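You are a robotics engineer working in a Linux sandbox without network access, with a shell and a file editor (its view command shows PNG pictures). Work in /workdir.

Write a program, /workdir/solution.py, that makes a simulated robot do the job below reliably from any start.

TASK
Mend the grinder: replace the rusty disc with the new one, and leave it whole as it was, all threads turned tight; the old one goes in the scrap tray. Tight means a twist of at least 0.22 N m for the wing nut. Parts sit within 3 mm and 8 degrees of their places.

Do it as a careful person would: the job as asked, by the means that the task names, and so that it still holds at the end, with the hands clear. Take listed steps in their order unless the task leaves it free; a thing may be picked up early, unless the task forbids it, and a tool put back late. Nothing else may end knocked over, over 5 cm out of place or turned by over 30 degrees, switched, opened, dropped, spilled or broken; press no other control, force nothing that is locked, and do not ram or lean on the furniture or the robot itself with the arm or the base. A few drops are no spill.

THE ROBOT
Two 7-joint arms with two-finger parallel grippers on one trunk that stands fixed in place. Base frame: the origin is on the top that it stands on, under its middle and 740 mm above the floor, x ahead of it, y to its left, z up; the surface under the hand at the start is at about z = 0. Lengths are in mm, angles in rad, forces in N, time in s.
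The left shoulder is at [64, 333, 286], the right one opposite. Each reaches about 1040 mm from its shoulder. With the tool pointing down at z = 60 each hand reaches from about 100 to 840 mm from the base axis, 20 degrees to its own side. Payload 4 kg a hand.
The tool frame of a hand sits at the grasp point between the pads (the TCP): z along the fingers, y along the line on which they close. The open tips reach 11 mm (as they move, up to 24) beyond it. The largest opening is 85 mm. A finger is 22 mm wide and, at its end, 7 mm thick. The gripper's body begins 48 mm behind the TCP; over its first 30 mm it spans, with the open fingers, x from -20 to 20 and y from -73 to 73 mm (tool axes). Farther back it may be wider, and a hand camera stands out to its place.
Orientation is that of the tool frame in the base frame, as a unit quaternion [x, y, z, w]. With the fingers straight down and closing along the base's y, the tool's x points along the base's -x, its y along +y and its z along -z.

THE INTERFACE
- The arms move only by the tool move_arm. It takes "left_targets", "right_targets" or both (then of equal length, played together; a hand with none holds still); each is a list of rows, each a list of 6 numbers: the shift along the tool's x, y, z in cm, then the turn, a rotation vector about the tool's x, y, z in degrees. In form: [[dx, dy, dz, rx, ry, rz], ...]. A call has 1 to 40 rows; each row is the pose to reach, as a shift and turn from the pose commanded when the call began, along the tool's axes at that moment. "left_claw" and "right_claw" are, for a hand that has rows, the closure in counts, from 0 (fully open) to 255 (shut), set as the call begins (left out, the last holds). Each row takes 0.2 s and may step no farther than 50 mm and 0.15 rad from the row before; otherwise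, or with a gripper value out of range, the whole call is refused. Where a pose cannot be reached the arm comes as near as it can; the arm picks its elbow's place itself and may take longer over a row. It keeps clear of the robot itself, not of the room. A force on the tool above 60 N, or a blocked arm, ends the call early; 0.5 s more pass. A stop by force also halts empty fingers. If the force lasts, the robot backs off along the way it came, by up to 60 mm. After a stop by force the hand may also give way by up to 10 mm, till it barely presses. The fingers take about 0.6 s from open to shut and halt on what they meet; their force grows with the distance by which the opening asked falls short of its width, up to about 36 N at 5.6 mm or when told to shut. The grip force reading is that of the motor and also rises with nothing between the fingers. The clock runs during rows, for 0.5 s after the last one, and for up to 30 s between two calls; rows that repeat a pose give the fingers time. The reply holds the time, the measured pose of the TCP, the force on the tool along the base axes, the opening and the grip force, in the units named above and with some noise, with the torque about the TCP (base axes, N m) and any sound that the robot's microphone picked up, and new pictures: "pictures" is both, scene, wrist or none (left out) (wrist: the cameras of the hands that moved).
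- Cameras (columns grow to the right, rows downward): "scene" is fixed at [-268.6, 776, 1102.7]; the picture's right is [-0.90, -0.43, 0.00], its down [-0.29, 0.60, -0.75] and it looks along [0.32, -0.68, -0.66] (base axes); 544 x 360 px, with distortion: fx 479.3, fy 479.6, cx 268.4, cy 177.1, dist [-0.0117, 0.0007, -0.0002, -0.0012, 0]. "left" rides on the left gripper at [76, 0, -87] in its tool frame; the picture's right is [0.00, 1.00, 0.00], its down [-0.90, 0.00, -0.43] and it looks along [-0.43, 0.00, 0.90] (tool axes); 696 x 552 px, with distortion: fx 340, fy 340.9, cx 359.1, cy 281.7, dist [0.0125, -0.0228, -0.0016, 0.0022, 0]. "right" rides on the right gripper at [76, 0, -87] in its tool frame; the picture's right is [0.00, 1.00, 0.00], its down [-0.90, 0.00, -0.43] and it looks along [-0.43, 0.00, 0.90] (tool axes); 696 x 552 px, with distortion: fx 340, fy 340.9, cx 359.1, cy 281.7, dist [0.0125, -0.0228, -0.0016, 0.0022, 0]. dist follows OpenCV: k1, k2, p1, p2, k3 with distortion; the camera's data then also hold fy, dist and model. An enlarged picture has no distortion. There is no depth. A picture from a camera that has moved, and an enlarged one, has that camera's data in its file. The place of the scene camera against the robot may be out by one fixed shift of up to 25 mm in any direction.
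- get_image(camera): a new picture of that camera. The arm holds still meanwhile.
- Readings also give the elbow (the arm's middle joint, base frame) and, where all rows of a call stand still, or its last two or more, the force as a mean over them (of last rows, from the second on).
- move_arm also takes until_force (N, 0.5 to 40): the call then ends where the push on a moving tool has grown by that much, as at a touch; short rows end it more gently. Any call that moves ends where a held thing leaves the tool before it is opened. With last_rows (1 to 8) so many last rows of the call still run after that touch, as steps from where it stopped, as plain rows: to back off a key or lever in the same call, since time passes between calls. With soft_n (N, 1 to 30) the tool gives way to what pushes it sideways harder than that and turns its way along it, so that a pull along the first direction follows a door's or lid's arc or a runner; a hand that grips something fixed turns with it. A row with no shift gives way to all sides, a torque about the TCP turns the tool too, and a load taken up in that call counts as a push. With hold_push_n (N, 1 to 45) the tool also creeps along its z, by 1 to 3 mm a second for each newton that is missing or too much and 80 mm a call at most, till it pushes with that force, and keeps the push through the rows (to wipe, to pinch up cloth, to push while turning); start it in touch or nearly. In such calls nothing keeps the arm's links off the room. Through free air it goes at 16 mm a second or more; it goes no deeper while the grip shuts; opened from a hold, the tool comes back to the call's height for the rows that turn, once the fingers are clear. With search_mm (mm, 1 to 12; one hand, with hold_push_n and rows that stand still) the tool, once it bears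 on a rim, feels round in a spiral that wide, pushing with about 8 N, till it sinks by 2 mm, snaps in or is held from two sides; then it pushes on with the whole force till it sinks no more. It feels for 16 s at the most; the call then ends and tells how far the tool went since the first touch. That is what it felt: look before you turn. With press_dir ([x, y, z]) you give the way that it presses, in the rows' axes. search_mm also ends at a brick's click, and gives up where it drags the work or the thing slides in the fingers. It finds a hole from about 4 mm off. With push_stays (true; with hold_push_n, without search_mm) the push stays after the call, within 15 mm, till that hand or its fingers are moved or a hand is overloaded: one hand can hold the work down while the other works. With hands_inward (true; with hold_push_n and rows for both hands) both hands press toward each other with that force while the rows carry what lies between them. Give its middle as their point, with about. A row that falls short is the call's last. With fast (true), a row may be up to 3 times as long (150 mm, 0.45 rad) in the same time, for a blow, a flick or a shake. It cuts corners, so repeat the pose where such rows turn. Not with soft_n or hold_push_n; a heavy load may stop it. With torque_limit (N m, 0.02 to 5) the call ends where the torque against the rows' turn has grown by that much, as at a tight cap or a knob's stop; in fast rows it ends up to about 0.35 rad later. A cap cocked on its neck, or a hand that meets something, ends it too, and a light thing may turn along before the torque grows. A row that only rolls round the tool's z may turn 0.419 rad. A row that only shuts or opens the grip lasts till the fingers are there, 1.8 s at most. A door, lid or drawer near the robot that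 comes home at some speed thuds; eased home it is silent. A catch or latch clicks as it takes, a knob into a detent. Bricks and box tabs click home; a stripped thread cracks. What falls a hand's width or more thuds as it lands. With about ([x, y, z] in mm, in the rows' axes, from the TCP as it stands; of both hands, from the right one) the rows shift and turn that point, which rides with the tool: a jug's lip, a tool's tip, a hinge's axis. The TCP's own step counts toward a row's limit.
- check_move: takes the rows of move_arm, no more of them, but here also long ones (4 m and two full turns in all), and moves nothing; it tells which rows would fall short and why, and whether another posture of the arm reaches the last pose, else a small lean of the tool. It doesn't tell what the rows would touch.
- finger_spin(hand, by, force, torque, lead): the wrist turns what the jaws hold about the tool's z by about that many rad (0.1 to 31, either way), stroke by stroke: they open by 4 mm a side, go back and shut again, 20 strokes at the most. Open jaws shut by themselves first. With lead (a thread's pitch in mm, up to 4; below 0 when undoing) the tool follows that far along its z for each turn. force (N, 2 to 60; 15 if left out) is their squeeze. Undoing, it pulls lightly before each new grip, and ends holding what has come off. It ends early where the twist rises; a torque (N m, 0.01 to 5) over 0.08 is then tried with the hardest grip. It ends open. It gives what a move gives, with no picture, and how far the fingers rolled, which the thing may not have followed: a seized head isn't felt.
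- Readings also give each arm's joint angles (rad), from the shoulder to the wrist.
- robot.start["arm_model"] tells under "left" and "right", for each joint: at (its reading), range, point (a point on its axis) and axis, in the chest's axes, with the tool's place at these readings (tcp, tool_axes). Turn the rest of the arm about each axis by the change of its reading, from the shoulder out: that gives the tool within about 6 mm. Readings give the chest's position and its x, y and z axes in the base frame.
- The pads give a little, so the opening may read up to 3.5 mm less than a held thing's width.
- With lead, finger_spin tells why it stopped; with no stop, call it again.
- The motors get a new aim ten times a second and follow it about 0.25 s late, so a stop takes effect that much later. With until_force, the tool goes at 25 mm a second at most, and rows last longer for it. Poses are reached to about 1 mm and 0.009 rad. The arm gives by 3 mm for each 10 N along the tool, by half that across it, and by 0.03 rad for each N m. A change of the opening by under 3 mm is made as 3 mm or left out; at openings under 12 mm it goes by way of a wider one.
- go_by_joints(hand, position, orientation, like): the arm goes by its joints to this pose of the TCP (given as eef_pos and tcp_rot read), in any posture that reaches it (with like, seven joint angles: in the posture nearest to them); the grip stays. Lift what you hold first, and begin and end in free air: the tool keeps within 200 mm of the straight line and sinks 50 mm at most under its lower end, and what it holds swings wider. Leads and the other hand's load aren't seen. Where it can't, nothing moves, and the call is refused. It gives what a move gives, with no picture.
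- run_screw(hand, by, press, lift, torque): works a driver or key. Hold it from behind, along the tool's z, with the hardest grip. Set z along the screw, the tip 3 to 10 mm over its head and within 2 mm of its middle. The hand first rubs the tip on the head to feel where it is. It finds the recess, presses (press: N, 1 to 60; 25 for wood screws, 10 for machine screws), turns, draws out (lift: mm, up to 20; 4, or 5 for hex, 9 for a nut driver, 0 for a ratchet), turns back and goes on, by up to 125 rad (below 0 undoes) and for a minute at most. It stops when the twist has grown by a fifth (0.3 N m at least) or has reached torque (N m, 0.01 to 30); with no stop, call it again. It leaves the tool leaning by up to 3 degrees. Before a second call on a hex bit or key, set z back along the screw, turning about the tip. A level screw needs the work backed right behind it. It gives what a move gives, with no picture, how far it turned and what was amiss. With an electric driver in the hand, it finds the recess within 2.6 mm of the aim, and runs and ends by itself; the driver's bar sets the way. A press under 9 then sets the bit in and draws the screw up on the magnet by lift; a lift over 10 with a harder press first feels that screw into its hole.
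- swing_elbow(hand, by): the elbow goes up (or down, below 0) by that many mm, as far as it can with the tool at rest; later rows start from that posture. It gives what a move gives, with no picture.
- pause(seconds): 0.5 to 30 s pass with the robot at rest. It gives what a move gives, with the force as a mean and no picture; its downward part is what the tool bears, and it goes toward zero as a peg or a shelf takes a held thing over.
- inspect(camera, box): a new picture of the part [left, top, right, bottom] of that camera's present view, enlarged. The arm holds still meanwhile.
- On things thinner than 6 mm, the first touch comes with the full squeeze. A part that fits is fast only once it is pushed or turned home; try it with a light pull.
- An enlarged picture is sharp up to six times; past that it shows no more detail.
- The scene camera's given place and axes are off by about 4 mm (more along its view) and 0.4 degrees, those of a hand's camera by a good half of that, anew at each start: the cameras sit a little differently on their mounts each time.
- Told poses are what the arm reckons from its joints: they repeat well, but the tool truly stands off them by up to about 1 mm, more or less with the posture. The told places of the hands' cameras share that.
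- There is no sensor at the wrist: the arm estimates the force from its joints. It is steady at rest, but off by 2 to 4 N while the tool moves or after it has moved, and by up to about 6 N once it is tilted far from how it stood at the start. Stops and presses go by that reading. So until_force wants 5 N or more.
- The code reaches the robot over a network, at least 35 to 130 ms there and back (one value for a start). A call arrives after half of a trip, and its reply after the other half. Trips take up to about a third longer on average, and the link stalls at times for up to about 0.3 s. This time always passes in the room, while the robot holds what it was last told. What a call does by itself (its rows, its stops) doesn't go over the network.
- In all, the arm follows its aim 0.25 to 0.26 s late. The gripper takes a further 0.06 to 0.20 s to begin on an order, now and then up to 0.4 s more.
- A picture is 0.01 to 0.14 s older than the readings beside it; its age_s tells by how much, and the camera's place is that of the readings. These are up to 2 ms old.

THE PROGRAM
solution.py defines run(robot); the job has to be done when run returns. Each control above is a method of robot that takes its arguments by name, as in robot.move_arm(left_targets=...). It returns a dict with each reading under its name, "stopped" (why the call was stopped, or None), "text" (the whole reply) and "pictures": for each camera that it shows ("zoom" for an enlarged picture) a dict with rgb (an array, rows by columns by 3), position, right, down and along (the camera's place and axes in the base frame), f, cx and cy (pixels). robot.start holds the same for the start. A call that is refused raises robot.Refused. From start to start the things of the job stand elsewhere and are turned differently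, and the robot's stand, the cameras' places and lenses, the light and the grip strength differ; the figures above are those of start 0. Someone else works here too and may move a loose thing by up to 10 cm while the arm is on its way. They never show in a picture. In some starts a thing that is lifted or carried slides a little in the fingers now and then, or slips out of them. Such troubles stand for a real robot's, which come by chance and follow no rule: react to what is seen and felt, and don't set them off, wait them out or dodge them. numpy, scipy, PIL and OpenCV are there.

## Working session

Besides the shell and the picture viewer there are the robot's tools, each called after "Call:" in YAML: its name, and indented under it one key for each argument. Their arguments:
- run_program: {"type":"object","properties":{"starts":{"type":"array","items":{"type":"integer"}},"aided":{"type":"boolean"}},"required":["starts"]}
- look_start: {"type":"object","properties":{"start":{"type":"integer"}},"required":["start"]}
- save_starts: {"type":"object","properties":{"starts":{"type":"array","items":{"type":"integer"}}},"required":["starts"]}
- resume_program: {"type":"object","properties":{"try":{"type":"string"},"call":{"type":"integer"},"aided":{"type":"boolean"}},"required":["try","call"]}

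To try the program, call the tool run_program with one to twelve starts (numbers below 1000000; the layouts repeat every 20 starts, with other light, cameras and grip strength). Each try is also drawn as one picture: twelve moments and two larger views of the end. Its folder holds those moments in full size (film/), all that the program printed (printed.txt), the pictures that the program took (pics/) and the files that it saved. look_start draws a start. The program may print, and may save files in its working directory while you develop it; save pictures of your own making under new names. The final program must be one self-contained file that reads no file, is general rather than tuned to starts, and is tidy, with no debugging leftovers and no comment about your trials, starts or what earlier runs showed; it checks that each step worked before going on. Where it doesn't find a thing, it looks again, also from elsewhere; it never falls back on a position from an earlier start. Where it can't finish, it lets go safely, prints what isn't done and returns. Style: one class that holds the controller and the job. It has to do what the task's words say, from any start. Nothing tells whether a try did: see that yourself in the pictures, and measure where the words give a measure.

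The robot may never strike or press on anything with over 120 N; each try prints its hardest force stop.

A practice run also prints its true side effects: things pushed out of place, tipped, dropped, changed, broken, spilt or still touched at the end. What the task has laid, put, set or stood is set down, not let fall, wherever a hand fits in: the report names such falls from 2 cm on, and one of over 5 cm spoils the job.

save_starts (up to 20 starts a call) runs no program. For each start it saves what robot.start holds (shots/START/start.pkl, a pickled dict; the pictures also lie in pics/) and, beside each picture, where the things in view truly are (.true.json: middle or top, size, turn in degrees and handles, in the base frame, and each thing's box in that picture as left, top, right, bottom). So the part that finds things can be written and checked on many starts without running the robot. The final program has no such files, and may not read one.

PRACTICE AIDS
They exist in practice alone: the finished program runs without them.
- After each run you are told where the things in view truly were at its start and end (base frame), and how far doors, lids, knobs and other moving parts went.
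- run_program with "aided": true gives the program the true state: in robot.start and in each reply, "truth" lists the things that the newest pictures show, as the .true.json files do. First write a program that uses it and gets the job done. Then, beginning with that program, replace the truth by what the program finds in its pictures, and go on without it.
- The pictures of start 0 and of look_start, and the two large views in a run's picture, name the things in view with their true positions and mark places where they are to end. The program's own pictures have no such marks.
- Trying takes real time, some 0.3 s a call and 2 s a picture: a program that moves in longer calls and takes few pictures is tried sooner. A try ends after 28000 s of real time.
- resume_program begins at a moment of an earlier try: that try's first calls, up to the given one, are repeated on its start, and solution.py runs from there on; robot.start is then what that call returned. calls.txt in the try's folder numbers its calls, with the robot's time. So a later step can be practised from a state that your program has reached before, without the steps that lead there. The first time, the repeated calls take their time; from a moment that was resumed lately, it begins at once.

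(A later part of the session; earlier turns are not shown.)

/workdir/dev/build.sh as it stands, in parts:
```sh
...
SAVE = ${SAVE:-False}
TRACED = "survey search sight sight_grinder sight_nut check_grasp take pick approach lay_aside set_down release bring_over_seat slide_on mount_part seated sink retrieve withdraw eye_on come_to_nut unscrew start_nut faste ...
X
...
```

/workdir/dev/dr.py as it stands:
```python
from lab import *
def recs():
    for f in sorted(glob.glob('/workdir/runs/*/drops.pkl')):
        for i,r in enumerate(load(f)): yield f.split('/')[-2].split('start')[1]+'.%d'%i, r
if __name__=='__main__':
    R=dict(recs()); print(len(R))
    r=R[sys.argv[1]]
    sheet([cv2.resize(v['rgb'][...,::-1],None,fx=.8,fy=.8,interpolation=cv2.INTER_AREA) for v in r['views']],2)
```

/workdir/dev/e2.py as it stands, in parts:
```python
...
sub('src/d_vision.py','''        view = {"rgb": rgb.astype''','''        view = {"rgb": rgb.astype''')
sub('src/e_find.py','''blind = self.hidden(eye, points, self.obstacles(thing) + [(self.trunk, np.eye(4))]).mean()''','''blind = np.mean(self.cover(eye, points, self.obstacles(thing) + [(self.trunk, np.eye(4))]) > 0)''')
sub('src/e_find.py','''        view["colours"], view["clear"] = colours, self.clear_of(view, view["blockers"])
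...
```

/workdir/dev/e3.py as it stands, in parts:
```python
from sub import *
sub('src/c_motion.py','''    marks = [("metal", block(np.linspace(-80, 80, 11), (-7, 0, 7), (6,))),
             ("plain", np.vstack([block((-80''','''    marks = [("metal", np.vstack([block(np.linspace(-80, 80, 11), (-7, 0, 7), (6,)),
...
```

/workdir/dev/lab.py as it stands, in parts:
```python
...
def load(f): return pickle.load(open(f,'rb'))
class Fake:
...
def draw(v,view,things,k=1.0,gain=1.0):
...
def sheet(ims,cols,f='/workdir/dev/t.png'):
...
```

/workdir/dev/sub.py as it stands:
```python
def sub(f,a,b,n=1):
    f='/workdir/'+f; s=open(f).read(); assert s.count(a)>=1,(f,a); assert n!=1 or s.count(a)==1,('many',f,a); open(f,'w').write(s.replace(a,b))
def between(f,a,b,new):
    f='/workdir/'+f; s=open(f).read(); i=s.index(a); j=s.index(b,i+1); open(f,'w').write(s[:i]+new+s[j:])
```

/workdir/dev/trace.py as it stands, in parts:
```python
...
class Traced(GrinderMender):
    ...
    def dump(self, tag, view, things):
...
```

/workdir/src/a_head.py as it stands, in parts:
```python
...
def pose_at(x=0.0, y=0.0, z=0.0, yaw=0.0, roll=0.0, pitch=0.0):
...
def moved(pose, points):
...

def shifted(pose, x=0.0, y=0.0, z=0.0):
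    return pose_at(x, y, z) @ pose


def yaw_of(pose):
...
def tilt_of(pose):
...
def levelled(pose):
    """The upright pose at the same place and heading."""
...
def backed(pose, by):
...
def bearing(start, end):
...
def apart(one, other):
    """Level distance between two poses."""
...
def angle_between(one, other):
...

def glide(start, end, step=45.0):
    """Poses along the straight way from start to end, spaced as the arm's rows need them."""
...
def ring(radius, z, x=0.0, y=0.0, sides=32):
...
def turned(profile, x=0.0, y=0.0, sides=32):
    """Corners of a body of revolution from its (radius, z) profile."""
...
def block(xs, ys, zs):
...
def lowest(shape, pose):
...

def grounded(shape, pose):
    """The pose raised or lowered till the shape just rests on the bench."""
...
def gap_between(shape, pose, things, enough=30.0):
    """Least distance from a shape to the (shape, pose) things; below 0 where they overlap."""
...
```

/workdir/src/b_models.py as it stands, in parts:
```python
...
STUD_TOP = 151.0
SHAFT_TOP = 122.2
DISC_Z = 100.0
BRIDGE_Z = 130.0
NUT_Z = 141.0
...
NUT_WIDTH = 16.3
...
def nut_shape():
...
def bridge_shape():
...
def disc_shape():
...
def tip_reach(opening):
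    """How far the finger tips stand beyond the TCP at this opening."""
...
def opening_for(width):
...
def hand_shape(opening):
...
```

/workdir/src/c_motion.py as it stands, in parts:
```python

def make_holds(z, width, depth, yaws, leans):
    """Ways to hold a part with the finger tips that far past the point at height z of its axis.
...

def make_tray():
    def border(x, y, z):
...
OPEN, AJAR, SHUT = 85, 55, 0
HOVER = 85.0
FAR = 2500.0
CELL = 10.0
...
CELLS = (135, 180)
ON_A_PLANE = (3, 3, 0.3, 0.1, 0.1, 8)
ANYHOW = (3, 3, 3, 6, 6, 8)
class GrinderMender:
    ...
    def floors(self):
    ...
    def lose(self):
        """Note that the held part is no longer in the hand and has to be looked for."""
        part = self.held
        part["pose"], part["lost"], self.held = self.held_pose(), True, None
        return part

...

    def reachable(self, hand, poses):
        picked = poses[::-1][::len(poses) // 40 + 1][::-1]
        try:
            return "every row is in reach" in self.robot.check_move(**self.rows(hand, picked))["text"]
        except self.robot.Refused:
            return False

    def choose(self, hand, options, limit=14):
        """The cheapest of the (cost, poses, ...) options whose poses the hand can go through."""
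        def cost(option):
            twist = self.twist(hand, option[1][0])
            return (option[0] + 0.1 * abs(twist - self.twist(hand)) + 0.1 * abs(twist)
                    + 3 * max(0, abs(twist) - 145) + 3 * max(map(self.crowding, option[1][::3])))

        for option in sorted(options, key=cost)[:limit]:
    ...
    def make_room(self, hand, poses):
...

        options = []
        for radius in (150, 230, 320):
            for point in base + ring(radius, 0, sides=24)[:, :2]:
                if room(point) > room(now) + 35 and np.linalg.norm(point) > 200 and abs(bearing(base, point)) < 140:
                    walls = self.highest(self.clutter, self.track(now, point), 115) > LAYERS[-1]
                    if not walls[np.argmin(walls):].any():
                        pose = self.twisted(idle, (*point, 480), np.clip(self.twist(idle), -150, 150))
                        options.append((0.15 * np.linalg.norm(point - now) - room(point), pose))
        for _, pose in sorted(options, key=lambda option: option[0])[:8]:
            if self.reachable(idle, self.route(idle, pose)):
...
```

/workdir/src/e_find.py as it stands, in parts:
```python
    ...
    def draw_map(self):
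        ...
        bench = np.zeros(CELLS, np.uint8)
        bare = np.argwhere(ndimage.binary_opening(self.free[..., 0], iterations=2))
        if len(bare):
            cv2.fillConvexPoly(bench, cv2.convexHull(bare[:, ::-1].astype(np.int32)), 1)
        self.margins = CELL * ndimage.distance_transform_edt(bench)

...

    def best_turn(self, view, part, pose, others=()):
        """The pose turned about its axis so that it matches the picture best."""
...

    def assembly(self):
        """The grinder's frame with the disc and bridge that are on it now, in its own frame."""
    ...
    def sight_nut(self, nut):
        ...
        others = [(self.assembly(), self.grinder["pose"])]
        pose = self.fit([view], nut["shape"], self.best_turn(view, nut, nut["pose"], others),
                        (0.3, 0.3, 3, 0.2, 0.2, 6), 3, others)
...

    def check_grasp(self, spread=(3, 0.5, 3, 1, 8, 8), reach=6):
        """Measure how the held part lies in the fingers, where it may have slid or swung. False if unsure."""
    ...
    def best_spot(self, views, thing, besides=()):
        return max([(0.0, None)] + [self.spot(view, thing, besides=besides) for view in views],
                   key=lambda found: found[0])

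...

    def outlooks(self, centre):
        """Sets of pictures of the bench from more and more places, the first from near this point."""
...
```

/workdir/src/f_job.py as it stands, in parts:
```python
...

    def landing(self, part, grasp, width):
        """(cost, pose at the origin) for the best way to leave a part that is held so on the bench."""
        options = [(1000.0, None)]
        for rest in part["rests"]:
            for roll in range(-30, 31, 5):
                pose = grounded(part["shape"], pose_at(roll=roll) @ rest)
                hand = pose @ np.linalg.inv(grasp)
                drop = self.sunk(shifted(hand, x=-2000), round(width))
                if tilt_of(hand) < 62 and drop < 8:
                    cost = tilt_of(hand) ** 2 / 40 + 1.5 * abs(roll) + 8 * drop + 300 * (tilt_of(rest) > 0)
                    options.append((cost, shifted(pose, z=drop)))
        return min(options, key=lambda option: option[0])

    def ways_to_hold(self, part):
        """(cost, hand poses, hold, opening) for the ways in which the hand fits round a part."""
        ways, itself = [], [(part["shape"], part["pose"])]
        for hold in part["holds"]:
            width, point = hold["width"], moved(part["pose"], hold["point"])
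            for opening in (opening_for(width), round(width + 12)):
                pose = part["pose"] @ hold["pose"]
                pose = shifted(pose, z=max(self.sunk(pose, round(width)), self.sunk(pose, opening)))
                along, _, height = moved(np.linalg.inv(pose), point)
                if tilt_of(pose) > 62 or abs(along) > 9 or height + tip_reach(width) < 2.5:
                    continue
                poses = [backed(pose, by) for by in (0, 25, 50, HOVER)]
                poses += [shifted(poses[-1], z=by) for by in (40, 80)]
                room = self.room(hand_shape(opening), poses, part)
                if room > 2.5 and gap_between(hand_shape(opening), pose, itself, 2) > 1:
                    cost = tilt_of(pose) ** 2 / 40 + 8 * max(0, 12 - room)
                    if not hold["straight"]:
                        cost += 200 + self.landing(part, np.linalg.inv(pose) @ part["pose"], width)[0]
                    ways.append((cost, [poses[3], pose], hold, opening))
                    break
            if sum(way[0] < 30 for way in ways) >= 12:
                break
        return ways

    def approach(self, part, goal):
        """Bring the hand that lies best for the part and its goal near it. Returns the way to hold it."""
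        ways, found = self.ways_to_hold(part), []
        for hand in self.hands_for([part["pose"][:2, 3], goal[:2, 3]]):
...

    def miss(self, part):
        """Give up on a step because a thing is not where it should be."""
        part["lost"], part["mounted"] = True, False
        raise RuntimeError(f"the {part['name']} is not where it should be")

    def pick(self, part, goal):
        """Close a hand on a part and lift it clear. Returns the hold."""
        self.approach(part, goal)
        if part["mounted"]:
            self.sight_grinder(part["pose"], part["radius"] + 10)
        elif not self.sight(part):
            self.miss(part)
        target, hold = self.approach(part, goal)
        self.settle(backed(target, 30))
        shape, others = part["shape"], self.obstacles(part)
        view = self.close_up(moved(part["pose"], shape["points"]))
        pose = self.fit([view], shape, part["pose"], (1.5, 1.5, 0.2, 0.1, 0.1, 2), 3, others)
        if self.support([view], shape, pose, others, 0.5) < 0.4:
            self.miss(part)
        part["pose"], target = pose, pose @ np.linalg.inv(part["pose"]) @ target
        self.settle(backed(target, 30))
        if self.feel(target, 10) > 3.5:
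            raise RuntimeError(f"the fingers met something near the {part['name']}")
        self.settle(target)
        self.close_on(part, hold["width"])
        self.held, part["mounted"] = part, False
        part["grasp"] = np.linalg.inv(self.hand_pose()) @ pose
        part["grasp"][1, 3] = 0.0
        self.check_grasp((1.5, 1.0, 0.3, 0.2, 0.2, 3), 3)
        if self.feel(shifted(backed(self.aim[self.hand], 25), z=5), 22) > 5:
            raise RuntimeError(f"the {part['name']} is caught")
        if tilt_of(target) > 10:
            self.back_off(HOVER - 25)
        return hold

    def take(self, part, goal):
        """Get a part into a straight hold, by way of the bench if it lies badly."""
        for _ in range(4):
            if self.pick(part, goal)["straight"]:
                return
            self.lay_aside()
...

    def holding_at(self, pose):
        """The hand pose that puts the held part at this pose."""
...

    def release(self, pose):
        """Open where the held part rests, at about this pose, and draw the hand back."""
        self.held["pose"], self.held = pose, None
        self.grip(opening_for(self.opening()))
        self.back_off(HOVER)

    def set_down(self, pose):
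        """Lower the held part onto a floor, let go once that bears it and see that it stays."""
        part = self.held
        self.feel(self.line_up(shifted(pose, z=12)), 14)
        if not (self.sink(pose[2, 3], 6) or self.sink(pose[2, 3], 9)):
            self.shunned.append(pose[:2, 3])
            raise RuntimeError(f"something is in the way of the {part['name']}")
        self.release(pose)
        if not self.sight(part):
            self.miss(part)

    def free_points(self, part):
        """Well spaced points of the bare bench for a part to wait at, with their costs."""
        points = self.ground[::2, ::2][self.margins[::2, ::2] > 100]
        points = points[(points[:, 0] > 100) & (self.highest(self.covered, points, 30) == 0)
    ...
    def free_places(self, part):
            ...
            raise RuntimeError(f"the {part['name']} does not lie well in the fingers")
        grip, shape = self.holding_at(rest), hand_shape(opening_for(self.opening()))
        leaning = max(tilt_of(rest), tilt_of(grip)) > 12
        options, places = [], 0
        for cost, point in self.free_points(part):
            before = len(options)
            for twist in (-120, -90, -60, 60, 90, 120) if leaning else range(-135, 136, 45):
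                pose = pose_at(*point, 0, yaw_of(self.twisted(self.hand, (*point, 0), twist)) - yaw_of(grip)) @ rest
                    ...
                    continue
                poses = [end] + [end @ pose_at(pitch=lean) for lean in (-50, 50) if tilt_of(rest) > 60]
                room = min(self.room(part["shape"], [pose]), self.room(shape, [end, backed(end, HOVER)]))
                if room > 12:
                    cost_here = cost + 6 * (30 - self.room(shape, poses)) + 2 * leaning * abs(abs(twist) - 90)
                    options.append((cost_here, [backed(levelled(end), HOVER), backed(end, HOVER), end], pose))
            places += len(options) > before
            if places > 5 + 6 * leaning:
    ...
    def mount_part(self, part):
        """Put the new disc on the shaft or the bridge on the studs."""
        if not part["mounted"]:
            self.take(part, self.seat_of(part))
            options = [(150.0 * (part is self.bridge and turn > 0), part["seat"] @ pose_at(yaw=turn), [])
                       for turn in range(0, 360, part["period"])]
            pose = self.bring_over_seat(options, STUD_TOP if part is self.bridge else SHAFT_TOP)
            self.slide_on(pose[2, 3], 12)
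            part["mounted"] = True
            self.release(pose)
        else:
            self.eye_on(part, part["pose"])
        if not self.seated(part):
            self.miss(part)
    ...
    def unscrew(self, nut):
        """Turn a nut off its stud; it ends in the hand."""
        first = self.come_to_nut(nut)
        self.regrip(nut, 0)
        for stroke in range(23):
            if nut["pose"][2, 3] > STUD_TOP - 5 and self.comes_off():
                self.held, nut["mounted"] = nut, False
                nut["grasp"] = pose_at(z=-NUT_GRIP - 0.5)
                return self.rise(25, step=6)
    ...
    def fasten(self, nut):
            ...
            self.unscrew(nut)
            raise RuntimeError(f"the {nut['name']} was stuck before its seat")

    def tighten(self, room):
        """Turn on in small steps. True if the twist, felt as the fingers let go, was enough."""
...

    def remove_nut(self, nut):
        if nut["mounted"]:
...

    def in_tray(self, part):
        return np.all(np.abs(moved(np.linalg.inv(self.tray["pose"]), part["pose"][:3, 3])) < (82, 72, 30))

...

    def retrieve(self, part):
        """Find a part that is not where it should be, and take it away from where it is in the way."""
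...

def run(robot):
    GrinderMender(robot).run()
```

```bash
cd /workdir && cp -r src dev/src_v2 && cd dev && cat > e4.py <<'EOF'
from sub import *
A,C,E,F='src/a_head.py','src/c_motion.py','src/e_find.py','src/f_job.py'
sub(A,'''def shifted(pose''','''def moved_by_each(poses, points):
    return points @ poses[:, :3, :3].transpose(0, 2, 1) + poses[:, None, :3, 3]


def shifted(pose''')
sub(A,'''def grounded(shape''','''def topmost(shape, pose):
    return float(moved(pose, np.vstack(shape["bodies"]))[:, 2].max())


def grounded(shape''')
between(C,'def make_holds(','def make_tray(','''def make_holds(point, width, depth, frames, leans=(0,), skews=(0,), straight=False):
    """Ways to hold a part with the finger tips that far past a point of it.

    The hand starts from one of the frames, leans about the line on which it closes and may stand
    skew to the faces that it takes. Only a straight hold, from right behind, serves to fit the part.
    """
    return [{"pose": backed(pose_at(*point) @ frame @ pose_at(pitch=lean, roll=skew), tip_reach(width) - depth),
             "point": point, "width": width, "skew": skew, "straight": straight and lean == 0}
            for frame in frames for lean in leans for skew in skews]


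def headings(*yaws):
    return [pose_at(yaw=yaw) for yaw in yaws]


def make_part(name, shape, marks, period, radius, seat=None, holds=(), rests=((0, 0),), peek=(0, 0, 0)):
    """What is known of a thing.

    marks: a colour with points that a picture shows in it, and the same for its surroundings;
    period: the turn after which it looks the same; seat: its place on the grinder; rests: the
    (roll, spin) in which it can lie; peek: where the hand waits, from the seat, to see past it.
    """
    rests = [grounded(shape, pose_at(roll=roll) @ pose_at(yaw=spin)) for roll, spin in rests]
    rests = [shifted(rest, y=-moved(rest, marks[0][1])[:, 1].mean()) for rest in rests]
    return {"name": name, "kind": name.split()[-1], "shape": shape, "marks": marks, "period": period,
            "radius": radius, "seat": seat, "holds": holds, "rests": rests, "peek": peek,
            "pose": None, "mounted": False, "tight": False, "lost": False, "grasp": None, "straight": True}


def make_nut(name, x):
    marks = [("metal", np.vstack([ring(5.5, 8, sides=8), block((-17, -12, 12, 17), (0,), (12, 18))])),
             ("plain", np.vstack([block((-20, -8, 8, 20), (-19, 19), (5,)),
                                  block((-32, 32), (-6, 6), (10,))]))]
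    holds = (make_holds((0, 0, 7), NUT_WIDTH, 5.1, headings(0, 180), (0, -20, 20, -40, 40), straight=True)
             + make_holds((0, 0, 15), 41.8, 8, headings(90, 270, 75, 105, 255, 285), range(-180, 180, 10)))
    rests = [(0, 0), (119, 0), (90, 18), (90, -18)]
    return make_part(name, nut_shape(), marks, 180, 21, pose_at(x, 0, NUT_Z), holds, rests, (20, 0, 25))


def make_bridge():
    marks = [("metal", np.vstack([block(np.linspace(-80, 80, 11), (-7, 0, 7), (6,)),
                                  block((-12, 0, 12), (0,), (40,)), block((-6, 6), (0,), (17,))])),
             ("plain", np.vstack([block((-80, -55, -30, 30, 55, 80), (-22, 22), (5,)),
                                  block((-96, 96), (-8, 0, 8), (5,))]))]
    holds = (make_holds((0, 0, 40), 7.7, 14.5, headings(0, 180), (0, -20, 20), straight=True)
             + make_holds((0, 0, 40), 32, 10, headings(90, 270), range(-120, 121, 10))
             + make_holds((0, 0, 5.5), 24, 6, headings(0, 180), (180,)))
    for x in (-35, 35):
        edgewise = [pose_at(roll=roll) @ turn for roll in (90, -90) for turn in headings(0, 180)]
        holds += make_holds((x, 0, 5.5), 24, 6, headings(0, 180), (0, -30, 30, 180, 150, 210))
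        holds += make_holds((x, 0, 5.5), 11, 4, edgewise, (0, -30, 30))
    rests = [(0, 0), (90, 0), (118, 0), (153, 0)]
    return make_part("bridge", bridge_shape(), marks, 180, 87, pose_at(z=BRIDGE_Z), holds, rests, (0, 30, 38))


def make_disc(name, colour):
    marks = [(colour, np.vstack([ring(24, 11, sides=8), ring(41, 7, sides=16)])),
             ("plain", ring(57, 4, sides=24))]
    around = headings(*range(0, 360, 30))
    holds = (make_holds((0, 0, 24), 29.7, 8.4, around, (0, -20, 20), straight=True)
             + make_holds((0, 0, 26), 29.7, 8, around, (-40, 40)))
    for turn in around:
        edgewise = [turn @ pose_at(pitch=90) @ side for side in headings(90, 270)]
        holds += make_holds(moved(turn, (38, 0, 4.5)), 8.5, 7, edgewise, skews=(0, -36, 36))
    rests = [(0, 0), (180, 0)]
    return make_part(name, disc_shape(), marks, 90, 48, pose_at(z=DISC_Z), holds, rests, (55, 0, 65))


''')
between(C,'    def reachable(','    def choose(','''    def reachable(self, hand, poses):
        """Whether a hand can go through these poses and keep away from the other one."""
        gaps = [apart(pose, self.aim[HANDS[1 - HANDS.index(hand)]]) for pose in (self.aim[hand], *poses)]
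        if min(gaps) < min(215, gaps[0] - 5):
            return False
        picked = poses[::-1][::len(poses) // 40 + 1][::-1]
        try:
            return "every row is in reach" in self.robot.check_move(**self.rows(hand, picked))["text"]
        except self.robot.Refused:
            return False

''')
sub(C,'''            twist = self.twist(hand, option[1][0])
            return (option[0] + 0.1 * abs(twist - self.twist(hand)) + 0.1 * abs(twist)
                    + 3 * max(0, abs(twist) - 145) + 3 * max(map(self.crowding, option[1][::3])))
''','''            twist, last = self.twist(hand, option[1][0]), option[1][-1]
            outward = last[:2, 3] - self.base[hand]
            return (option[0] + 0.1 * abs(twist - self.twist(hand)) + 0.1 * abs(twist)
                    + 3 * max(0, abs(twist) - 145) + 3 * max(map(self.crowding, option[1][::3]))
                    + 200 * max(0, last[:2, 2] @ outward / np.linalg.norm(outward)))
''')
sub(C,'''                    walls = self.highest(self.clutter, self.track(now, point), 115) > LAYERS[-1]
                    if not walls[np.argmin(walls):].any():''','''                    near = self.highest(walls, self.track(now, point), 115)
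                    if not near[np.argmin(near):].any():''')
sub(C,'''        options = []
        for radius in (150''','''        options, walls = [], (self.clutter > LAYERS[-1]) & (self.margins == 0)
        for radius in (150''')
sub(E,'''        bare = np.argwhere(ndimage.binary_opening(self.free[..., 0], iterations=2))
        if len(bare):
            cv2.fillConvexPoly(bench, cv2.convexHull(bare[:, ::-1].astype(np.int32)), 1)
''','''        bare = np.vstack([np.argwhere(ndimage.binary_opening(self.free[..., 0], iterations=2)),
                          *(self.cells_of(ring(60, 0, *post)) for post in self.posts)])
        cv2.fillConvexPoly(bench, cv2.convexHull(bare[:, ::-1].astype(np.int32)), 1)
''')
between(E,'    def best_turn(','    def assembly(','''    def best_turn(self, views, part, pose, others=()):
        """The pose turned about its axis so that it matches the pictures best."""
        turns = [pose @ pose_at(yaw=yaw) for yaw in np.arange(0, part["period"], 6)]
        return max(turns, key=lambda turn: self.support(views, part["shape"], turn, others, 0.7))

    def best_fit(self, views, part, guesses, spread):
        """(support, pose) for that of the guesses which the pictures bear out best once it is fitted."""
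        shape, others, found = part["shape"], self.obstacles(part), []
        for guess in guesses:
            pose = self.fit(views, shape, guess, spread, 4, others)
            if part["kind"] == "disc":
                pose = self.fit(views, shape, self.best_turn(views, part, pose, others), spread, 2, others)
            found.append((self.support(views, shape, pose, others, 0.5), pose))
        return max(found, key=first_of)

    def sight(self, part):
        """Measure a loose thing closely where it was, or else on a floor near there."""
        def measure(pose, others):
            return self.best_fit([self.close_up(moved(pose, shape["points"]))], part, [pose, *others], ON_A_PLANE)

        shape = part["shape"]
        found = measure(part["pose"], [])
        if found[0] < 0.72:
            quality, pose = self.spot(self.look(), part, part["pose"])
            if quality > 0.15:
                middle = moved(pose, part["marks"][0][1]).mean(axis=0)
                place = pose_at(*middle[:2], lowest(shape, pose), yaw_of(pose))
                rests = [place @ turn @ rest for rest in part["rests"] for turn in headings(0, 180)]
                found = max(found, measure(pose, rests), key=first_of)
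        if found[0] < 0.47:
            return False
        alike = [found[1] @ turn for turn in headings(*range(0, 360, part["period"]))]
        part["pose"] = min(alike, key=lambda other: angle_between(other, part["pose"]))
        return True

''')
sub(E,'self.best_turn(view, nut, nut["pose"], others)','self.best_turn([view], nut, nut["pose"], others)')
sub(E,'''    def check_grasp(self, spread=(3, 0.5, 3, 1, 8, 8), reach=6):''','''    def check_grasp(self, spread=None, reach=6):''')
sub(E,'''        part = self.held
        view = self.close_up(moved(self.held_pose()''','''        part = self.held
        spread = spread or ((3, 0.5, 3, 1, 8, 8) if part["straight"] else ANYHOW)
        view = self.close_up(moved(self.held_pose()''')
sub(E,'''        return max([(0.0, None)] + [self.spot(view, thing, besides=besides) for view in views],
                   key=lambda found: found[0])''','''        return max([(0.0, None)] + [self.spot(view, thing, besides=besides) for view in views], key=first_of)''')
sub(A,'''def glide(start''','''def first_of(option):
    return option[0]


def glide(start''')
sub(C,'''sorted(options, key=lambda option: option[0])[:8]''','''sorted(options, key=first_of)[:8]''')
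s=open('/workdir/'+E).read(); s=s[:s.index('    def outlooks(')]
s+='''    # ------------------------------------------------------------ looking for what is missing

    def likely_space(self, views, part, corner):
        """For the cells of a box: how well the pictures bear out that the part fills each, and
        how far each is from what could carry it."""
        cells = corner + VOXEL * np.stack(np.meshgrid(*map(np.arange, VOXELS), indexing="ij"), axis=-1).reshape(-1, 3)
        right, shown = sum(np.array(self.shows(view, part["marks"][0][0], cells), float) for view in views)
        solid = cells[:, 2] < self.floor_level(cells)
        for shape, pose in self.obstacles(part):
            points = moved(np.linalg.inv(pose), cells)
            for body, planes in zip(shape["bodies"], shape["planes"]):
                index = np.flatnonzero(np.all((points >= body.min(axis=0)) & (points <= body.max(axis=0)), axis=1))
                solid[index] |= np.all(points[index] @ planes[:, :3].T + planes[:, 3] < 0, axis=1)
        return ((~solid * (right + 0.25) / (shown + 0.5)).reshape(VOXELS),
                VOXEL * ndimage.distance_transform_edt(~solid.reshape(VOXELS)))

    def grain(self, view, others):
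        """The doubled direction of the edge at each pixel, as a complex number; known edges count less."""
        rgb = cv2.GaussianBlur(view["rgb"], (0, 0), 0.8)
        slope = cv2.Sobel(rgb, -1, 0, 1) - 1j * cv2.Sobel(rgb, -1, 1, 0)
        grain = np.mean(slope ** 2, axis=2) / (20 + 0.5 * rgb.mean(axis=2)) ** 2
        known = np.zeros(grain.shape, bool)
        for shape, pose in others:
            points = moved(pose, shape["points"][self.outline(view, shape, pose, others)])
            columns, rows = np.round(self.project(view, points)[0]).astype(int).T
            known[rows, columns] = True
        return grain / (np.abs(grain) + 0.1) * np.where(ndimage.binary_dilation(known, iterations=2), 0.4, 1)

    def along_grain(self, views, grains, shape, poses):
        """How well a shape's sharp edges run along those of the pictures, for each of many poses."""
        edges = np.flatnonzero(shape["sharp"])
        edges = edges[::len(edges) // 70 + 1]
        points = moved_by_each(poses, shape["points"][edges])
        ahead = moved_by_each(poses, shape["points"][edges] + shape["tangents"][edges])
        found, total = 0.0, 0.5 * len(edges)
        for view, grain in zip(views, grains):
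            sight = ((view["camera"][:3, 3] - poses[:, None, :3, 3]) @ poses[:, :3, :3])[:, 0]
            facing = np.maximum(sight @ shape["one"][edges].T, sight @ shape["other"][edges].T) > 0
            values, shown = self.read(view, grain, points)
            along = (self.project(view, ahead)[0] - self.project(view, points)[0]) @ [1, 1j] + 1e-9
            weights = facing * shown * np.abs(along)
            found = found + np.sum(weights * np.clip(np.real(values * np.conj(along) / along), -0.3, 1), axis=1)
            total = total + weights.sum(axis=1)
        return found / total

    def hunt(self, views, part, centre):
        """Where several views of one place show a part, however it lies or leans: (quality, pose).

        Many poses are drawn where the colours allow the part; the best climb onto the edges.
        """
        def filling(poses):
            cells = np.round((moved_by_each(poses, inner) - corner) / VOXEL).astype(np.int16)
            return likely[tuple(np.moveaxis(np.clip(cells, 0, np.array(VOXELS, np.int16) - 1), -1, 0))].mean(axis=1)

        def rate(poses):
            return np.concatenate([np.sqrt(filling(some)) * self.along_grain(views, blurred, shape, some)
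                                   for some in np.array_split(poses, len(poses) // 2000 + 1)])

        shape, inner, others = part["shape"], part["marks"][0][1], self.obstacles(part)
        views = [self.behind(view, others) for view in views]
        corner = np.array([*centre[:2] - VOXEL * (VOXELS[0] // 2), -VOXEL])
        likely, aloft = self.likely_space(views, part, corner)
        allowed = (likely > 0.6) & (aloft < 0.75 * part["radius"])
        if not allowed.any():
            return 0.0, None
        random, odds = np.random.default_rng(0), 1 / (ndimage.uniform_filter(allowed * 1.0, 15)[allowed] + 0.01)
        lying = np.array([turn @ rest for rest in part["rests"] + part["rests"][:1] for turn in headings(*range(360))])
        drawn = []
        for _ in range(10):
            poses = random.choice(lying, 50000)
            poses[::2, :3, :3] = Rotation.from_quat(random.normal(size=(25000, 4))).as_matrix()
            cells = random.choice(np.argwhere(allowed), 50000, p=odds / odds.sum()) + random.uniform(-0.5, 0.5, (50000, 3))
            poses[:, :3, 3] = corner + VOXEL * cells - poses[:, :3, :3] @ inner.mean(axis=0)
            drawn.append(poses[np.argsort(-np.minimum(filling(poses), 0.7), kind="stable")[:10000]])
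        poses, grains = np.concatenate(drawn), [self.grain(view, others) for view in views]
        levers = np.maximum(np.ptp(inner, axis=0)[[1, 0, 0]] / 2, 10)
        for blur, count, tries in ((3.2, 4000, 8), (2.4, 1200, 16), (1.7, 300, 30), (1.2, 80, 40)):
            blurred = [ndimage.gaussian_filter(grain, blur) * (1 + 0.5 * blur) for grain in grains]
            poses = poses[np.argsort(-rate(poses))[:count]]
            scores = rate(poses)
            for _ in range(tries):
                steps = random.normal(size=(2, count, 3)) * blur * random.uniform(0.1, 1.3, (count, 1))
                nudged = poses.copy()
                nudged[:, :3, :3] = poses[:, :3, :3] @ Rotation.from_rotvec(steps[0] / levers).as_matrix()
                nudged[:, :3, 3] += steps[1]
                rated = rate(nudged)
                poses[rated > scores], scores = nudged[rated > scores], np.maximum(rated, scores)
        poses, found = poses[np.argsort(-scores)], []
        while len(poses) and len(found) < 6:
            support, pose = self.best_fit(views, part, poses[:1], ANYHOW)
            gap = min(gap_between(shape, pose, others + self.floors()), lowest(shape, pose))
            found.append((support * min(1, filling(pose[None])[0] / 0.7) * (1 - 0.04 * max(0, abs(gap + 1) - 4)), pose))
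            axes = moved_by_each(poses, np.array([[0, 0, 0], [0, 0, 20.0]]))
            poses = poses[np.abs(axes - axes[0]).max(axis=(1, 2)) > 4]
        return max(found, key=first_of)

    def look_round(self, centre):
        """Enlarged pictures of the room round this point, from all sides that a hand reaches."""
        def poses(hand):
            for radius in (110, 55):
                place = moved(pose_at(*centre, side), [-radius, 0, 170])
                level = max(place[2], self.safe_levels(hand, place[None])[0])
                for yaw in (0, -25, 25):
                    yield abs(yaw) + level - radius, pose_at(*place[:2], level, side + yaw)

        views, outward = [], bearing(self.base[self.hand], centre)
        for side in outward + 30 + 60 * np.arange(6):
            if self.stand_at(centre[:2], poses):
                views.append(self.close_up(centre + turned([(135, -40), (135, 70)])))
                self.sort_colours(views[-1], self.hand)
        return views

    def outlooks(self, centre):
        """Points over the bench to look from, one after the other, the first near this point."""
        points = self.ground[self.margins > 150]
        points = points[(points[:, 0] > 150) & (np.linalg.norm(points, axis=1) < 750)]
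        for post in self.posts:
            points = points[np.linalg.norm(points - post, axis=1) > 240]
        while len(points):
            point = points[np.linalg.norm(points - centre, axis=1).argmin()]
            points = points[np.linalg.norm(points - point, axis=1) > 200]
            yield point

    def leads(self, thing, centre):
        """The poses at which a thing seems to be, as the hands look farther and farther from this point."""
        def nook():
            place = nooks.pop(0)
            views = self.look_round(place) if thing["seat"] is not None else []
            quality, pose = self.hunt(views, thing, place) if len(views) > 1 else (0.0, None)
            return [pose] * (quality > 0.47)

        nooks = [known["pose"][:3, 3] + [0, 0, z] for known, z in ((self.grinder, 100), (self.tray, 20))
                 if known["pose"] is not None]
        points, tried = list(self.outlooks(centre))[:6], []
        if nooks and np.linalg.norm(nooks[0][:2] - centre) < 150:
            yield from nook()
        for point in points:
            views = [self.look() for twist in (-120, 0, 120)
                     if self.stand_at(point, lambda hand: [(0.0, self.twisted(hand, (*point, 380), twist))])]
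            for _ in range(3):
                quality, pose = self.best_spot(views, thing, tried)
                if quality < 0.2:
                    break
                tried.append(pose)
                yield pose
                nooks += [pose[:3, 3] + [0, 0, 20]] * (quality > 0.3)
            if nooks:
                yield from nook()
        nooks += [np.array([*point, 60]) for point in points]
        while nooks:
            yield from nook()

    def search(self, thing):
        """Look all over the bench for a thing, and go close to whatever looks like it."""
        last, thing["lost"] = thing["pose"], True
        hints = [last if last is not None else self.spot(self.look("scene"), thing)[1], self.grinder["pose"]]
        for pose in self.leads(thing, next((hint[:2, 3] for hint in hints if hint is not None), (300, 0))):
            thing["pose"] = pose
            if self.eye_on(thing, pose) and self.sight(thing):
                thing["lost"] = False
                return self.draw_map()
            thing["pose"] = last
        raise LookupError(f"could not find the {thing['name']}")

'''
open('/workdir/'+E,'w').write(s)
sub(C,'''ON_A_PLANE =''','''VOXEL = 3.0
VOXELS = (121, 121, 68)
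ON_A_PLANE =''')

between(F,'    def landing(','    def miss(','''    def landing(self, part, grasp, width):
        """(cost, pose at the origin) for the best way to leave a part that is held so on the bench.

        Hand and part share the lean between them; from a small lean the part rights itself.
        """
        wrist, heart = np.linalg.inv(grasp)[:3, 2], part["marks"][0][1].mean(axis=0)
        options = [(1000.0, None)]
        for axis in headings(0, bearing((0, 0), wrist) + 90):
            for roll in range(-180, 180, 5):
                pose = axis @ pose_at(roll=roll) @ axis.T
                if tilt_of(pose @ np.linalg.inv(grasp)) < MOST_LEAN:
                    pose = grounded(part["shape"], pose)
                    hand = shifted(pose @ np.linalg.inv(grasp), x=FAR)
                    drop = max(self.sunk(hand, round(width + more)) for more in (0, LET_GO))
                    cost = (tilt_of(hand) ** 2 / 40 + 1.2 * abs(roll) + 300 * (abs(roll) > 35)
                            + 8 * drop + 2 * abs(moved(pose, heart)[2] - heart[2]))
                    options += [(cost, shifted(pose, z=drop))] * (drop < 10)
        return min(options, key=first_of)

    @staticmethod
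    def gripped(hold, grasp):
        """How a part that lies so between the open fingers comes to lie once they shut."""
        x, y, z = moved(grasp, hold["point"])
        return pose_at(x, 0, z, roll=hold["skew"]) @ shifted(grasp, -x, -y, -z)

    def ways_to_hold(self, part, straight):
        """(cost, hand poses, hold, opening) for the straight or the other holds that there is room for."""
        ways, itself = [], [(part["shape"], part["pose"])]
        for hold in part["holds"]:
            width, ideal = hold["width"], part["pose"] @ hold["pose"]
            if hold["straight"] != straight or tilt_of(ideal) > MOST_LEAN:
                continue
            for opening in sorted({opening_for(width), round(width + 22), round(width + 12)}, reverse=True):
                raised = max(self.sunk(ideal, round(width)), self.sunk(ideal, opening))
                pose = shifted(ideal, z=raised)
                along, across, height = moved(np.linalg.inv(pose) @ part["pose"], hold["point"])
                if (abs(along) > 9 or abs(across) > 4 or height + tip_reach(width) < 2.5
                        or gap_between(hand_shape(opening), pose, itself, 2) < 1):
                    continue
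                poses = [backed(pose, by) for by in (0, 25, 50, HOVER)]
                poses += [shifted(poses[-1], z=by) for by in (40, 80)]
                room = self.room(hand_shape(opening), poses, part)
                if room > 2.5:
                    cost = tilt_of(pose) ** 2 / 40 + 8 * max(0, 12 - room) + 6 * raised
                    if not straight:
                        grasp = self.gripped(hold, np.linalg.inv(pose) @ part["pose"])
                        cost += 200 + self.landing(part, grasp, width)[0]
                    ways.append((cost, [poses[3], pose], hold, opening))
                    break
        return ways

    def approach(self, part, goal):
        """Bring the hand that lies best for the part and its goal near it. Returns the way to hold it."""
        found, point = [], (goal @ part["holds"][0]["pose"])[:3, 3]
        for straight in (True, False):
            ways = self.ways_to_hold(part, straight)
            for hand in self.hands_for([part["pose"][:2, 3], goal[:2, 3]]):
                way = self.choose(hand, ways, limit=30)
                if way:
                    ends = [self.twisted(hand, point, twist) for twist in (-120, -60, 0, 60, 120)]
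                    stranded = straight and not self.choose(hand, [(0.0, [backed(end, HOVER), end]) for end in ends])
                    found.append((way[0] + 250 * stranded, hand, way))
                    if found[-1][0] < min(map(first_of, ways)) + 100:
                        break
            if found:
                break
        else:
            raise RuntimeError(f"neither hand gets at the {part['name']}")
        _, self.hand, (_, poses, hold, opening) = min(found, key=first_of)
        self.make_room(self.hand, poses)
        self.travel(poses[0], opening)
        return poses[-1], hold

''')
between(F,'    def miss(','    def holding_at(','''    def miss(self, part):
        """Give up on a step because a part is not as it should be; it has to be looked for."""
        part["lost"], part["mounted"], part["tight"] = True, False, False
        raise RuntimeError(f"the {part['name']} is not where it should be")

    def pick(self, part, goal):
        """Close a hand on a part and lift it clear."""
        target, hold = self.approach(part, goal)
        before = part["pose"]
        if part["mounted"]:
            self.sight_grinder(before, part["radius"] + 10)
        elif not self.sight(part):
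            self.miss(part)
        if apart(before, part["pose"]) > 2 or angle_between(before, part["pose"]) > 5:
            target, hold = self.approach(part, goal)
            before = part["pose"]
        self.settle(backed(part["pose"] @ np.linalg.inv(before) @ target, 30))
        shape, others = part["shape"], self.obstacles(part)
        view = self.close_up(moved(part["pose"], shape["points"]))
        part["pose"] = self.fit([view], shape, part["pose"], (1.5, 1.5, 0.2, 0.1, 0.1, 2), 3, others)
        if self.support([view], shape, part["pose"], others, 0.5) < 0.4:
            self.miss(part)
        target = part["pose"] @ np.linalg.inv(before) @ target
        self.settle(backed(target, 30))
        if self.feel(target, 10) > 3.5:
            self.miss(part)
        self.settle(target)
        self.close_on(part, hold["width"], 3 if hold["straight"] else 4 + abs(hold["skew"]) / 2)
        self.held, part["mounted"], part["straight"] = part, False, hold["straight"]
        part["grasp"] = self.gripped(hold, np.linalg.inv(self.hand_pose()) @ part["pose"])
        if hold["straight"]:
            self.check_grasp((1.5, 1.0, 0.3, 0.2, 0.2, 3), 3)
        if self.feel(shifted(backed(self.aim[self.hand], 25), z=5), 22) > 5:
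            self.feel(target, 10)
            self.miss(self.lose())
        if tilt_of(target) > 10:
            self.back_off(HOVER - 25)

    def take(self, part, goal):
        """Get a part into a straight hold, by way of the bench if it lies badly."""
        for _ in range(4):
            self.pick(part, goal)
            if part["straight"]:
                return
            self.lay_aside()
        raise RuntimeError(f"the {part['name']} does not stand up")

    def close_on(self, part, width, slack=3.0):
        self.grip(SHUT)
        if not -4.5 < self.opening() - width < slack:
            self.miss(part)

''')
between(F,'    def release(','    def free_points(','''    def release(self, pose):
        """Open where the held part comes to rest, at about this pose, and draw the hand back."""
        self.held["pose"], self.held = pose, None
        width = self.opening()
        self.grip(width + LET_GO)
        self.back_off(40)
        self.go(backed(self.aim[self.hand], HOVER - 40), opening_for(width))

    def set_down(self, pose):
        """Lower the held part onto a floor, let go once that bears it and see that it stays."""
        part = self.held
        self.feel(self.line_up(shifted(pose, z=12)), 14)
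        if not (self.sink(pose[2, 3], 6) or self.sink(pose[2, 3], 9)):
            self.shunned.append(pose[:2, 3])
            raise RuntimeError(f"something is in the way of the {part['name']}")
        self.release(pose_at(*pose[:2, 3], self.floor_level(pose[None, :3, 3])[0], yaw_of(pose)))
        if not self.sight(part):
            self.miss(part)

''')
sub(F,'''        grip, shape = self.holding_at(rest), hand_shape(opening_for(self.opening()))
        leaning = max(tilt_of(rest), tilt_of(grip)) > 12
''','''        grip, shape = self.holding_at(rest), hand_shape(round(self.opening() + LET_GO))
        leaning = max(tilt_of(rest), tilt_of(grip)) > 12
''')
sub(F,'''in (-120, -90, -60, 60, 90, 120) if leaning else range(-135, 136, 45):''','''in range(-135, 136, 30 if leaning else 45):''')
sub(F,'''                poses = [end] + [end @ pose_at(pitch=lean) for lean in (-50, 50) if tilt_of(rest) > 60]
                room = min(self.room(part["shape"], [pose]), self.room(shape, [end, backed(end, HOVER)]))
                if room > 12:
                    cost_here = cost + 6 * (30 - self.room(shape, poses)) + 2 * leaning * abs(abs(twist) - 90)
                    options.append((cost_here, [backed(levelled(end), HOVER), backed(end, HOVER), end], pose))
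''','''                room = min(self.room(part["shape"], [pose]), self.room(shape, [end, backed(end, HOVER)]))
                if room > 12:
                    lookout = pose_at(*end[:2, 3], end[2, 3] + HOVER + 40 * leaning, yaw_of(end))
                    options.append((cost + 6 * (30 - room), [lookout, backed(end, HOVER), end], pose))
''')
sub(F,'''        if not part["mounted"]:
            self.take(part, self.seat_of(part))
            options = [(150.0 * (part is self.bridge and turn > 0), part["seat"] @ pose_at(yaw=turn), [])
                       for turn in range(0, 360, part["period"])]
            pose = self.bring_over_seat(options, STUD_TOP if part is self.bridge else SHAFT_TOP)
            self.slide_on(pose[2, 3], 12)
            part["mounted"] = True
            self.release(pose)
        else:
            self.eye_on(part, part["pose"])
''','''        self.take(part, self.seat_of(part))
        options = [(150.0 * (part is self.bridge and turn > 0), part["seat"] @ pose_at(yaw=turn), [])
                   for turn in range(0, 360, part["period"])]
        pose = self.bring_over_seat(options, STUD_TOP if part is self.bridge else SHAFT_TOP)
        self.slide_on(pose[2, 3], 12)
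        part["mounted"] = True
        self.release(pose)
''')
sub(F,'''                self.held, nut["mounted"] = nut, False
''','''                self.held, nut["mounted"], nut["straight"] = nut, False, True
''')
sub(F,'''        first = self.come_to_nut(nut)
        self.regrip(nut, 0)
''','''        first, nut["tight"] = self.come_to_nut(nut), False
        self.regrip(nut, 0)
''')
sub(F,'''            raise RuntimeError(f"the {nut['name']} was stuck before its seat")
''','''            raise RuntimeError(f"the {nut['name']} was stuck before its seat")
        nut["tight"] = True
''')
between(F,'    def remove_nut(','    def in_tray(','''    def take_off(self, part):
        """Take a part off the grinder, or from where it is in the way, and lay it aside."""
        if part["mounted"] and part["kind"] == "nut":
            self.unscrew(part)
        else:
            self.pick(part, levelled(part["pose"]))
        self.lay_aside()

''')
sub(F,'''        return np.all(np.abs(moved(np.linalg.inv(self.tray["pose"]), part["pose"][:3, 3])) < (82, 72, 30))''',
'''        points = moved(np.linalg.inv(self.tray["pose"]) @ part["pose"], part["marks"][0][1])
        return not part["lost"] and bool(np.all(np.abs(points) < (84, 74, 45)))''')
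between(F,'    def retrieve(','def run(robot)','''    def find(self, part):
        """Look for a part that is not where it should be; it may have dropped onto its own seat."""
        self.search(part)
        seat, pose = self.seat_of(part), part["pose"]
        above, askew = (STUD_TOP - NUT_Z, 10) if part["kind"] == "nut" else (2.5, 4)
        if apart(pose, seat) < 3.5 and tilt_of(pose) < askew and -3 < pose[2, 3] - seat[2, 3] < above:
            part["mounted"] = True
            self.place_grinder(self.grinder["pose"])

    def withdraw(self):
        """Draw the working hand back from its work, opening it unless it carries a part."""
        if self.hand:
            if not self.held:
                self.play([self.aim[self.hand]], min(OPEN, self.opening() + LET_GO))
            if self.aim[self.hand][2, 3] < 240:
                self.feel(backed(self.aim[self.hand], 60), 22)

    def free_hand(self):
        self.withdraw()
        if self.held:
            self.lay_aside()

    def let_go(self):
        """End with the hands clear; what cannot be laid aside is lowered till something bears it."""
        with contextlib.suppress(RuntimeError, self.robot.Refused):
            self.free_hand()
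        with contextlib.suppress(RuntimeError, self.robot.Refused):
            if self.held:
                self.lower(self.held_pose()[2, 3] + 20, 9)
                self.lose()
                self.withdraw()

    def work_left(self):
        """The steps, as (words, method, part), that the present state of the parts still calls for."""
        steps = [("scrap", self.scrap, self.rusty)] * (not self.in_tray(self.rusty))
        steps += [("fit", self.mount_part, part) for part in (self.new, self.bridge) if not part["mounted"]]
        return steps + [("tighten", self.fasten, nut) for nut in self.nuts if not nut["tight"]]

    def next_step(self):
        """What is missing comes first, then what lies in the way, then opening the grinder, then the rest."""
        for part in self.parts:
            if part["lost"]:
                return self.find, part
        strays = [part for part in self.parts if not part["mounted"] and (
            topmost(part["shape"], part["pose"]) > 62 or self.in_tray(part) and part is not self.rusty)]
        handy = [part for part in strays if self.ways_to_hold(part, True) or self.ways_to_hold(part, False)]
        steps = [step[1:] for step in self.work_left()]
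        if len(handy) < len(strays) or not self.new["mounted"]:
            steps[:0] = [(self.take_off, part) for part in (*self.nuts, self.bridge) if part["mounted"]]
        return next(((self.take_off, part) for part in handy if part is not steps[0][1]), steps[0])

    def attempt(self, step, *arguments):
        """Do a step. After a mishap it says what went wrong, frees the hand and returns False."""
        try:
            if self.held:
                self.free_hand()
            step(*arguments)
            return True
        except (RuntimeError, self.robot.Refused) as trouble:
            print(f"Trouble: {trouble}.")
        with contextlib.suppress(RuntimeError, self.robot.Refused):
            self.free_hand()
        return False

    def run(self):
        left = ["find the things, and so the whole job"]
        try:
            if self.attempt(self.survey) or self.attempt(self.survey):
                for _ in range(MOST_STEPS):
                    left = [f"{words} the {part['name']}" for words, _, part in self.work_left()]
                    if not left:
                        break
                    self.attempt(*self.next_step())
        except LookupError as trouble:
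            print(f"Trouble: {trouble}.")
        self.let_go()
        print(f"Not done: {'; '.join(left)}." if left else "The grinder is mended.")


''')
sub(C,'''HOVER = 85.0
''','''LET_GO = 14
HOVER = 85.0
MOST_LEAN = 62.0
MOST_STEPS = 45
''')
EOF
python3 e4.py && cd .. && sed -i 's/retrieve withdraw/find withdraw take_off hunt look_round/' dev/build.sh && dev/build.sh && cd dev && cat > hunt_test.py <<'EOF'
from dr import *
HEIGHT={'nut':10.75,'bridge':23,'disc':14}
def setup(R,k):
    r=R[k]
    m=GrinderMender(Fake(load('/workdir/shots/0/start.pkl')))
    m.grinder['pose']=r['G']; m.tray['pose']=r['tray']
    for p in m.parts: p['pose'],p['mounted'],p['lost']=r['state'][p['name']]
    part=[p for p in m.parts if p['name']==r['part']][0]
    views=[]
    for v in r['views']:
        v={**v,'rgb':v['rgb'].astype(np.float32)}; m.sort_colours(v,'left'); views.append(v)
    return m,part,views,r
def job(k):
    m,part,views,r=setup(R,k)
    ts=[t for t in r['truth'] if not any(p is not part and p['mounted'] and np.linalg.norm(moved(p['pose'],[0,0,11])-t['centre'])<5 for p in m.parts)]
    G=np.linalg.inv(r['G'])
    near=[t for t in ts if np.linalg.norm((np.array(t['centre'])-r['G'][:3,3])[:2])<170]
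    t0=time.time(); q,pose=m.hunt(views,part,r['G'][:3,3])
    if pose is None: return k,None,f'{k} none{len(near)}'
    c=moved(pose,[0,0,HEIGHT[part['kind']]])
    errs=[(round(float(np.linalg.norm(c-t['centre'])),1),round(tilt_of(pose)-t['tilt'])) for t in ts]
    e=min(errs) if errs else (999,0); ok=e[0]<3.5 and abs(e[1])<10
    return k,pose if ok else None,f"{k}{part['kind'][0]} {q:.2f}"+('' if ok else f" {'BAD' if near else '---'}{e} {np.round(moved(G,c)).astype(int).tolist()}t{tilt_of(pose):.0f}" if near or q>0.47 else ' -')
R=dict(recs())
if __name__=='__main__':
    from multiprocessing import Pool
    keys=sys.argv[1:] or list(R)
    out={}
    with Pool(2) as p:
        for k,pose,line in p.imap(job,keys): print(line,end=' | ',flush=True); out[k]=pose
    if not sys.argv[1:]: pickle.dump(out,open('hunt_out.pkl','wb'))
EOF
export OMP_NUM_THREADS=1 OPENBLAS_NUM_THREADS=1; time python3 hunt_test.py
```

```text
1969 solution.py
40.0n 0.80 | 40.1n 0.78 | 41.0n 0.30 - | 41.1n 0.75 | 41.2b 0.81 | 41.3b 0.77 | 41.4d 0.10 - | 41.5d 0.60 | 42.0n 0.81 | 42.1n 0.82 | 42.2b 0.50 ---(91.1, 43) [-43, -185, 47]t133 | 42.3d 0.16 - | 42.4d 0.14 - | 43.0n 0.78 | 44.0n 0.36 - | 44.1n 0.67 BAD(3.5, 0) [-141, -33, 8]t0 | 44.2b 0.55 ---(3.5, -1) [-24, 246, 10]t89 | 44.3d 0.21 - | 44.4d 0.18 - | 45.0n 0.79 | 45.1n 0.77 | 45.2n 0.78 | 45.3b 0.75 | 46.0n 0.76 | 46.1n 0.69 | 46.2b 0.83 | 46.3b 0.80 | 48.0n 0.66 | 48.1n 0.80 | 48.2b 0.70 | 48.3b 0.73 | 48.4b 0.76 | 48.5d 0.61 | 48.6d 0.76 | 48.7d 0.60 | 49.0n 0.81 | 49.1n 0.73 | 49.2b 0.83 | 49.3b 0.81 | 49.4b 0.83 | 49.5d 0.10 - | 49.6d 0.35 - | 51.0n 0.49 ---(212.7, 114) [143, 77, 27]t114 | 51.1n 0.65 | 51.2b 0.72 | 51.3d 0.57 | 51.4d 0.07 - | 51.5d 0.20 - | 52.0n 0.74 | 52.1n 0.75 | 52.2n 0.71 | 53.0n 0.43 - | 53.1n 0.43 - | 53.2b 0.69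 | 53.3d 0.61 | 53.4d 0.22 - | 47.0n 0.79 | 47.1n 0.78 | 47.2b 0.79 | 47.3d 0.17 - | 47.4d 0.55 | 50.0n 0.47 BAD(342.4, 74) [47, 197, 8]t74 | 50.1n 0.73 | 50.2d 0.65 | 54.0n 0.65 BAD(215.3, -40) [157, -76, 25]t80 | 55.0n 0.72 | 55.1n 0.78 | 55.2b 0.76 | 56.0n 0.83 | 56.1n 0.73 | 56.2d 0.69 | 57.0n 0.78 | 57.1n 0.76 | 57.2d 0.10 - | 57.3d 0.62 ---(999, 0) [14, 150, 13]t1 | 58.0n 0.81 | 59.0n 0.39 - | 59.1n 0.77 ---(999, 0) [3, 38, 118]t0 | 59.2d 0.62 ---(999, 0) [92, 104, 17]t7 | 59.3d 0.61 ---(999, 0) [22, 4, 127]t26 | 60.0n 0.73 | 60.1n 0.79 | 60.2b 0.72 | 63.0n 0.63 | 64.0n 0.76 | 64.1n 0.81 | 64.2b 0.83 | 65.0n 0.74 | 65.1n 0.68 | 65.2b 0.75 | 65.3d 0.56 | 65.4d 0.54 | 
real	7m58.412s
user	15m18.454s
sys	0m7.439s
```

```bash
cd /workdir/dev && export OMP_NUM_THREADS=1; python3 - <<'EOF'
from hunt_test import *
ims=[]
for k in ('54.0','50.0'):
    m,part,views,r=setup(R,k)
    q,pose=m.hunt(views,part,r['G'][:3,3])
    for v in views[:4]:
        im=draw(m,v,[(part['shape'],pose)])
        for t in r['truth']:
            px,_=m.project(v,np.array(t['centre'],float)); cv2.circle(im,tuple(int(x) for x in px),30,(0,0,255),1)
        ims.append(cv2.resize(im,None,fx=.56,fy=.56,interpolation=cv2.INTER_AREA))
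    if len(ims)%4: ims.append(ims[-1]*0)
sheet(ims,4)
EOF
```

```text
(no output)
```

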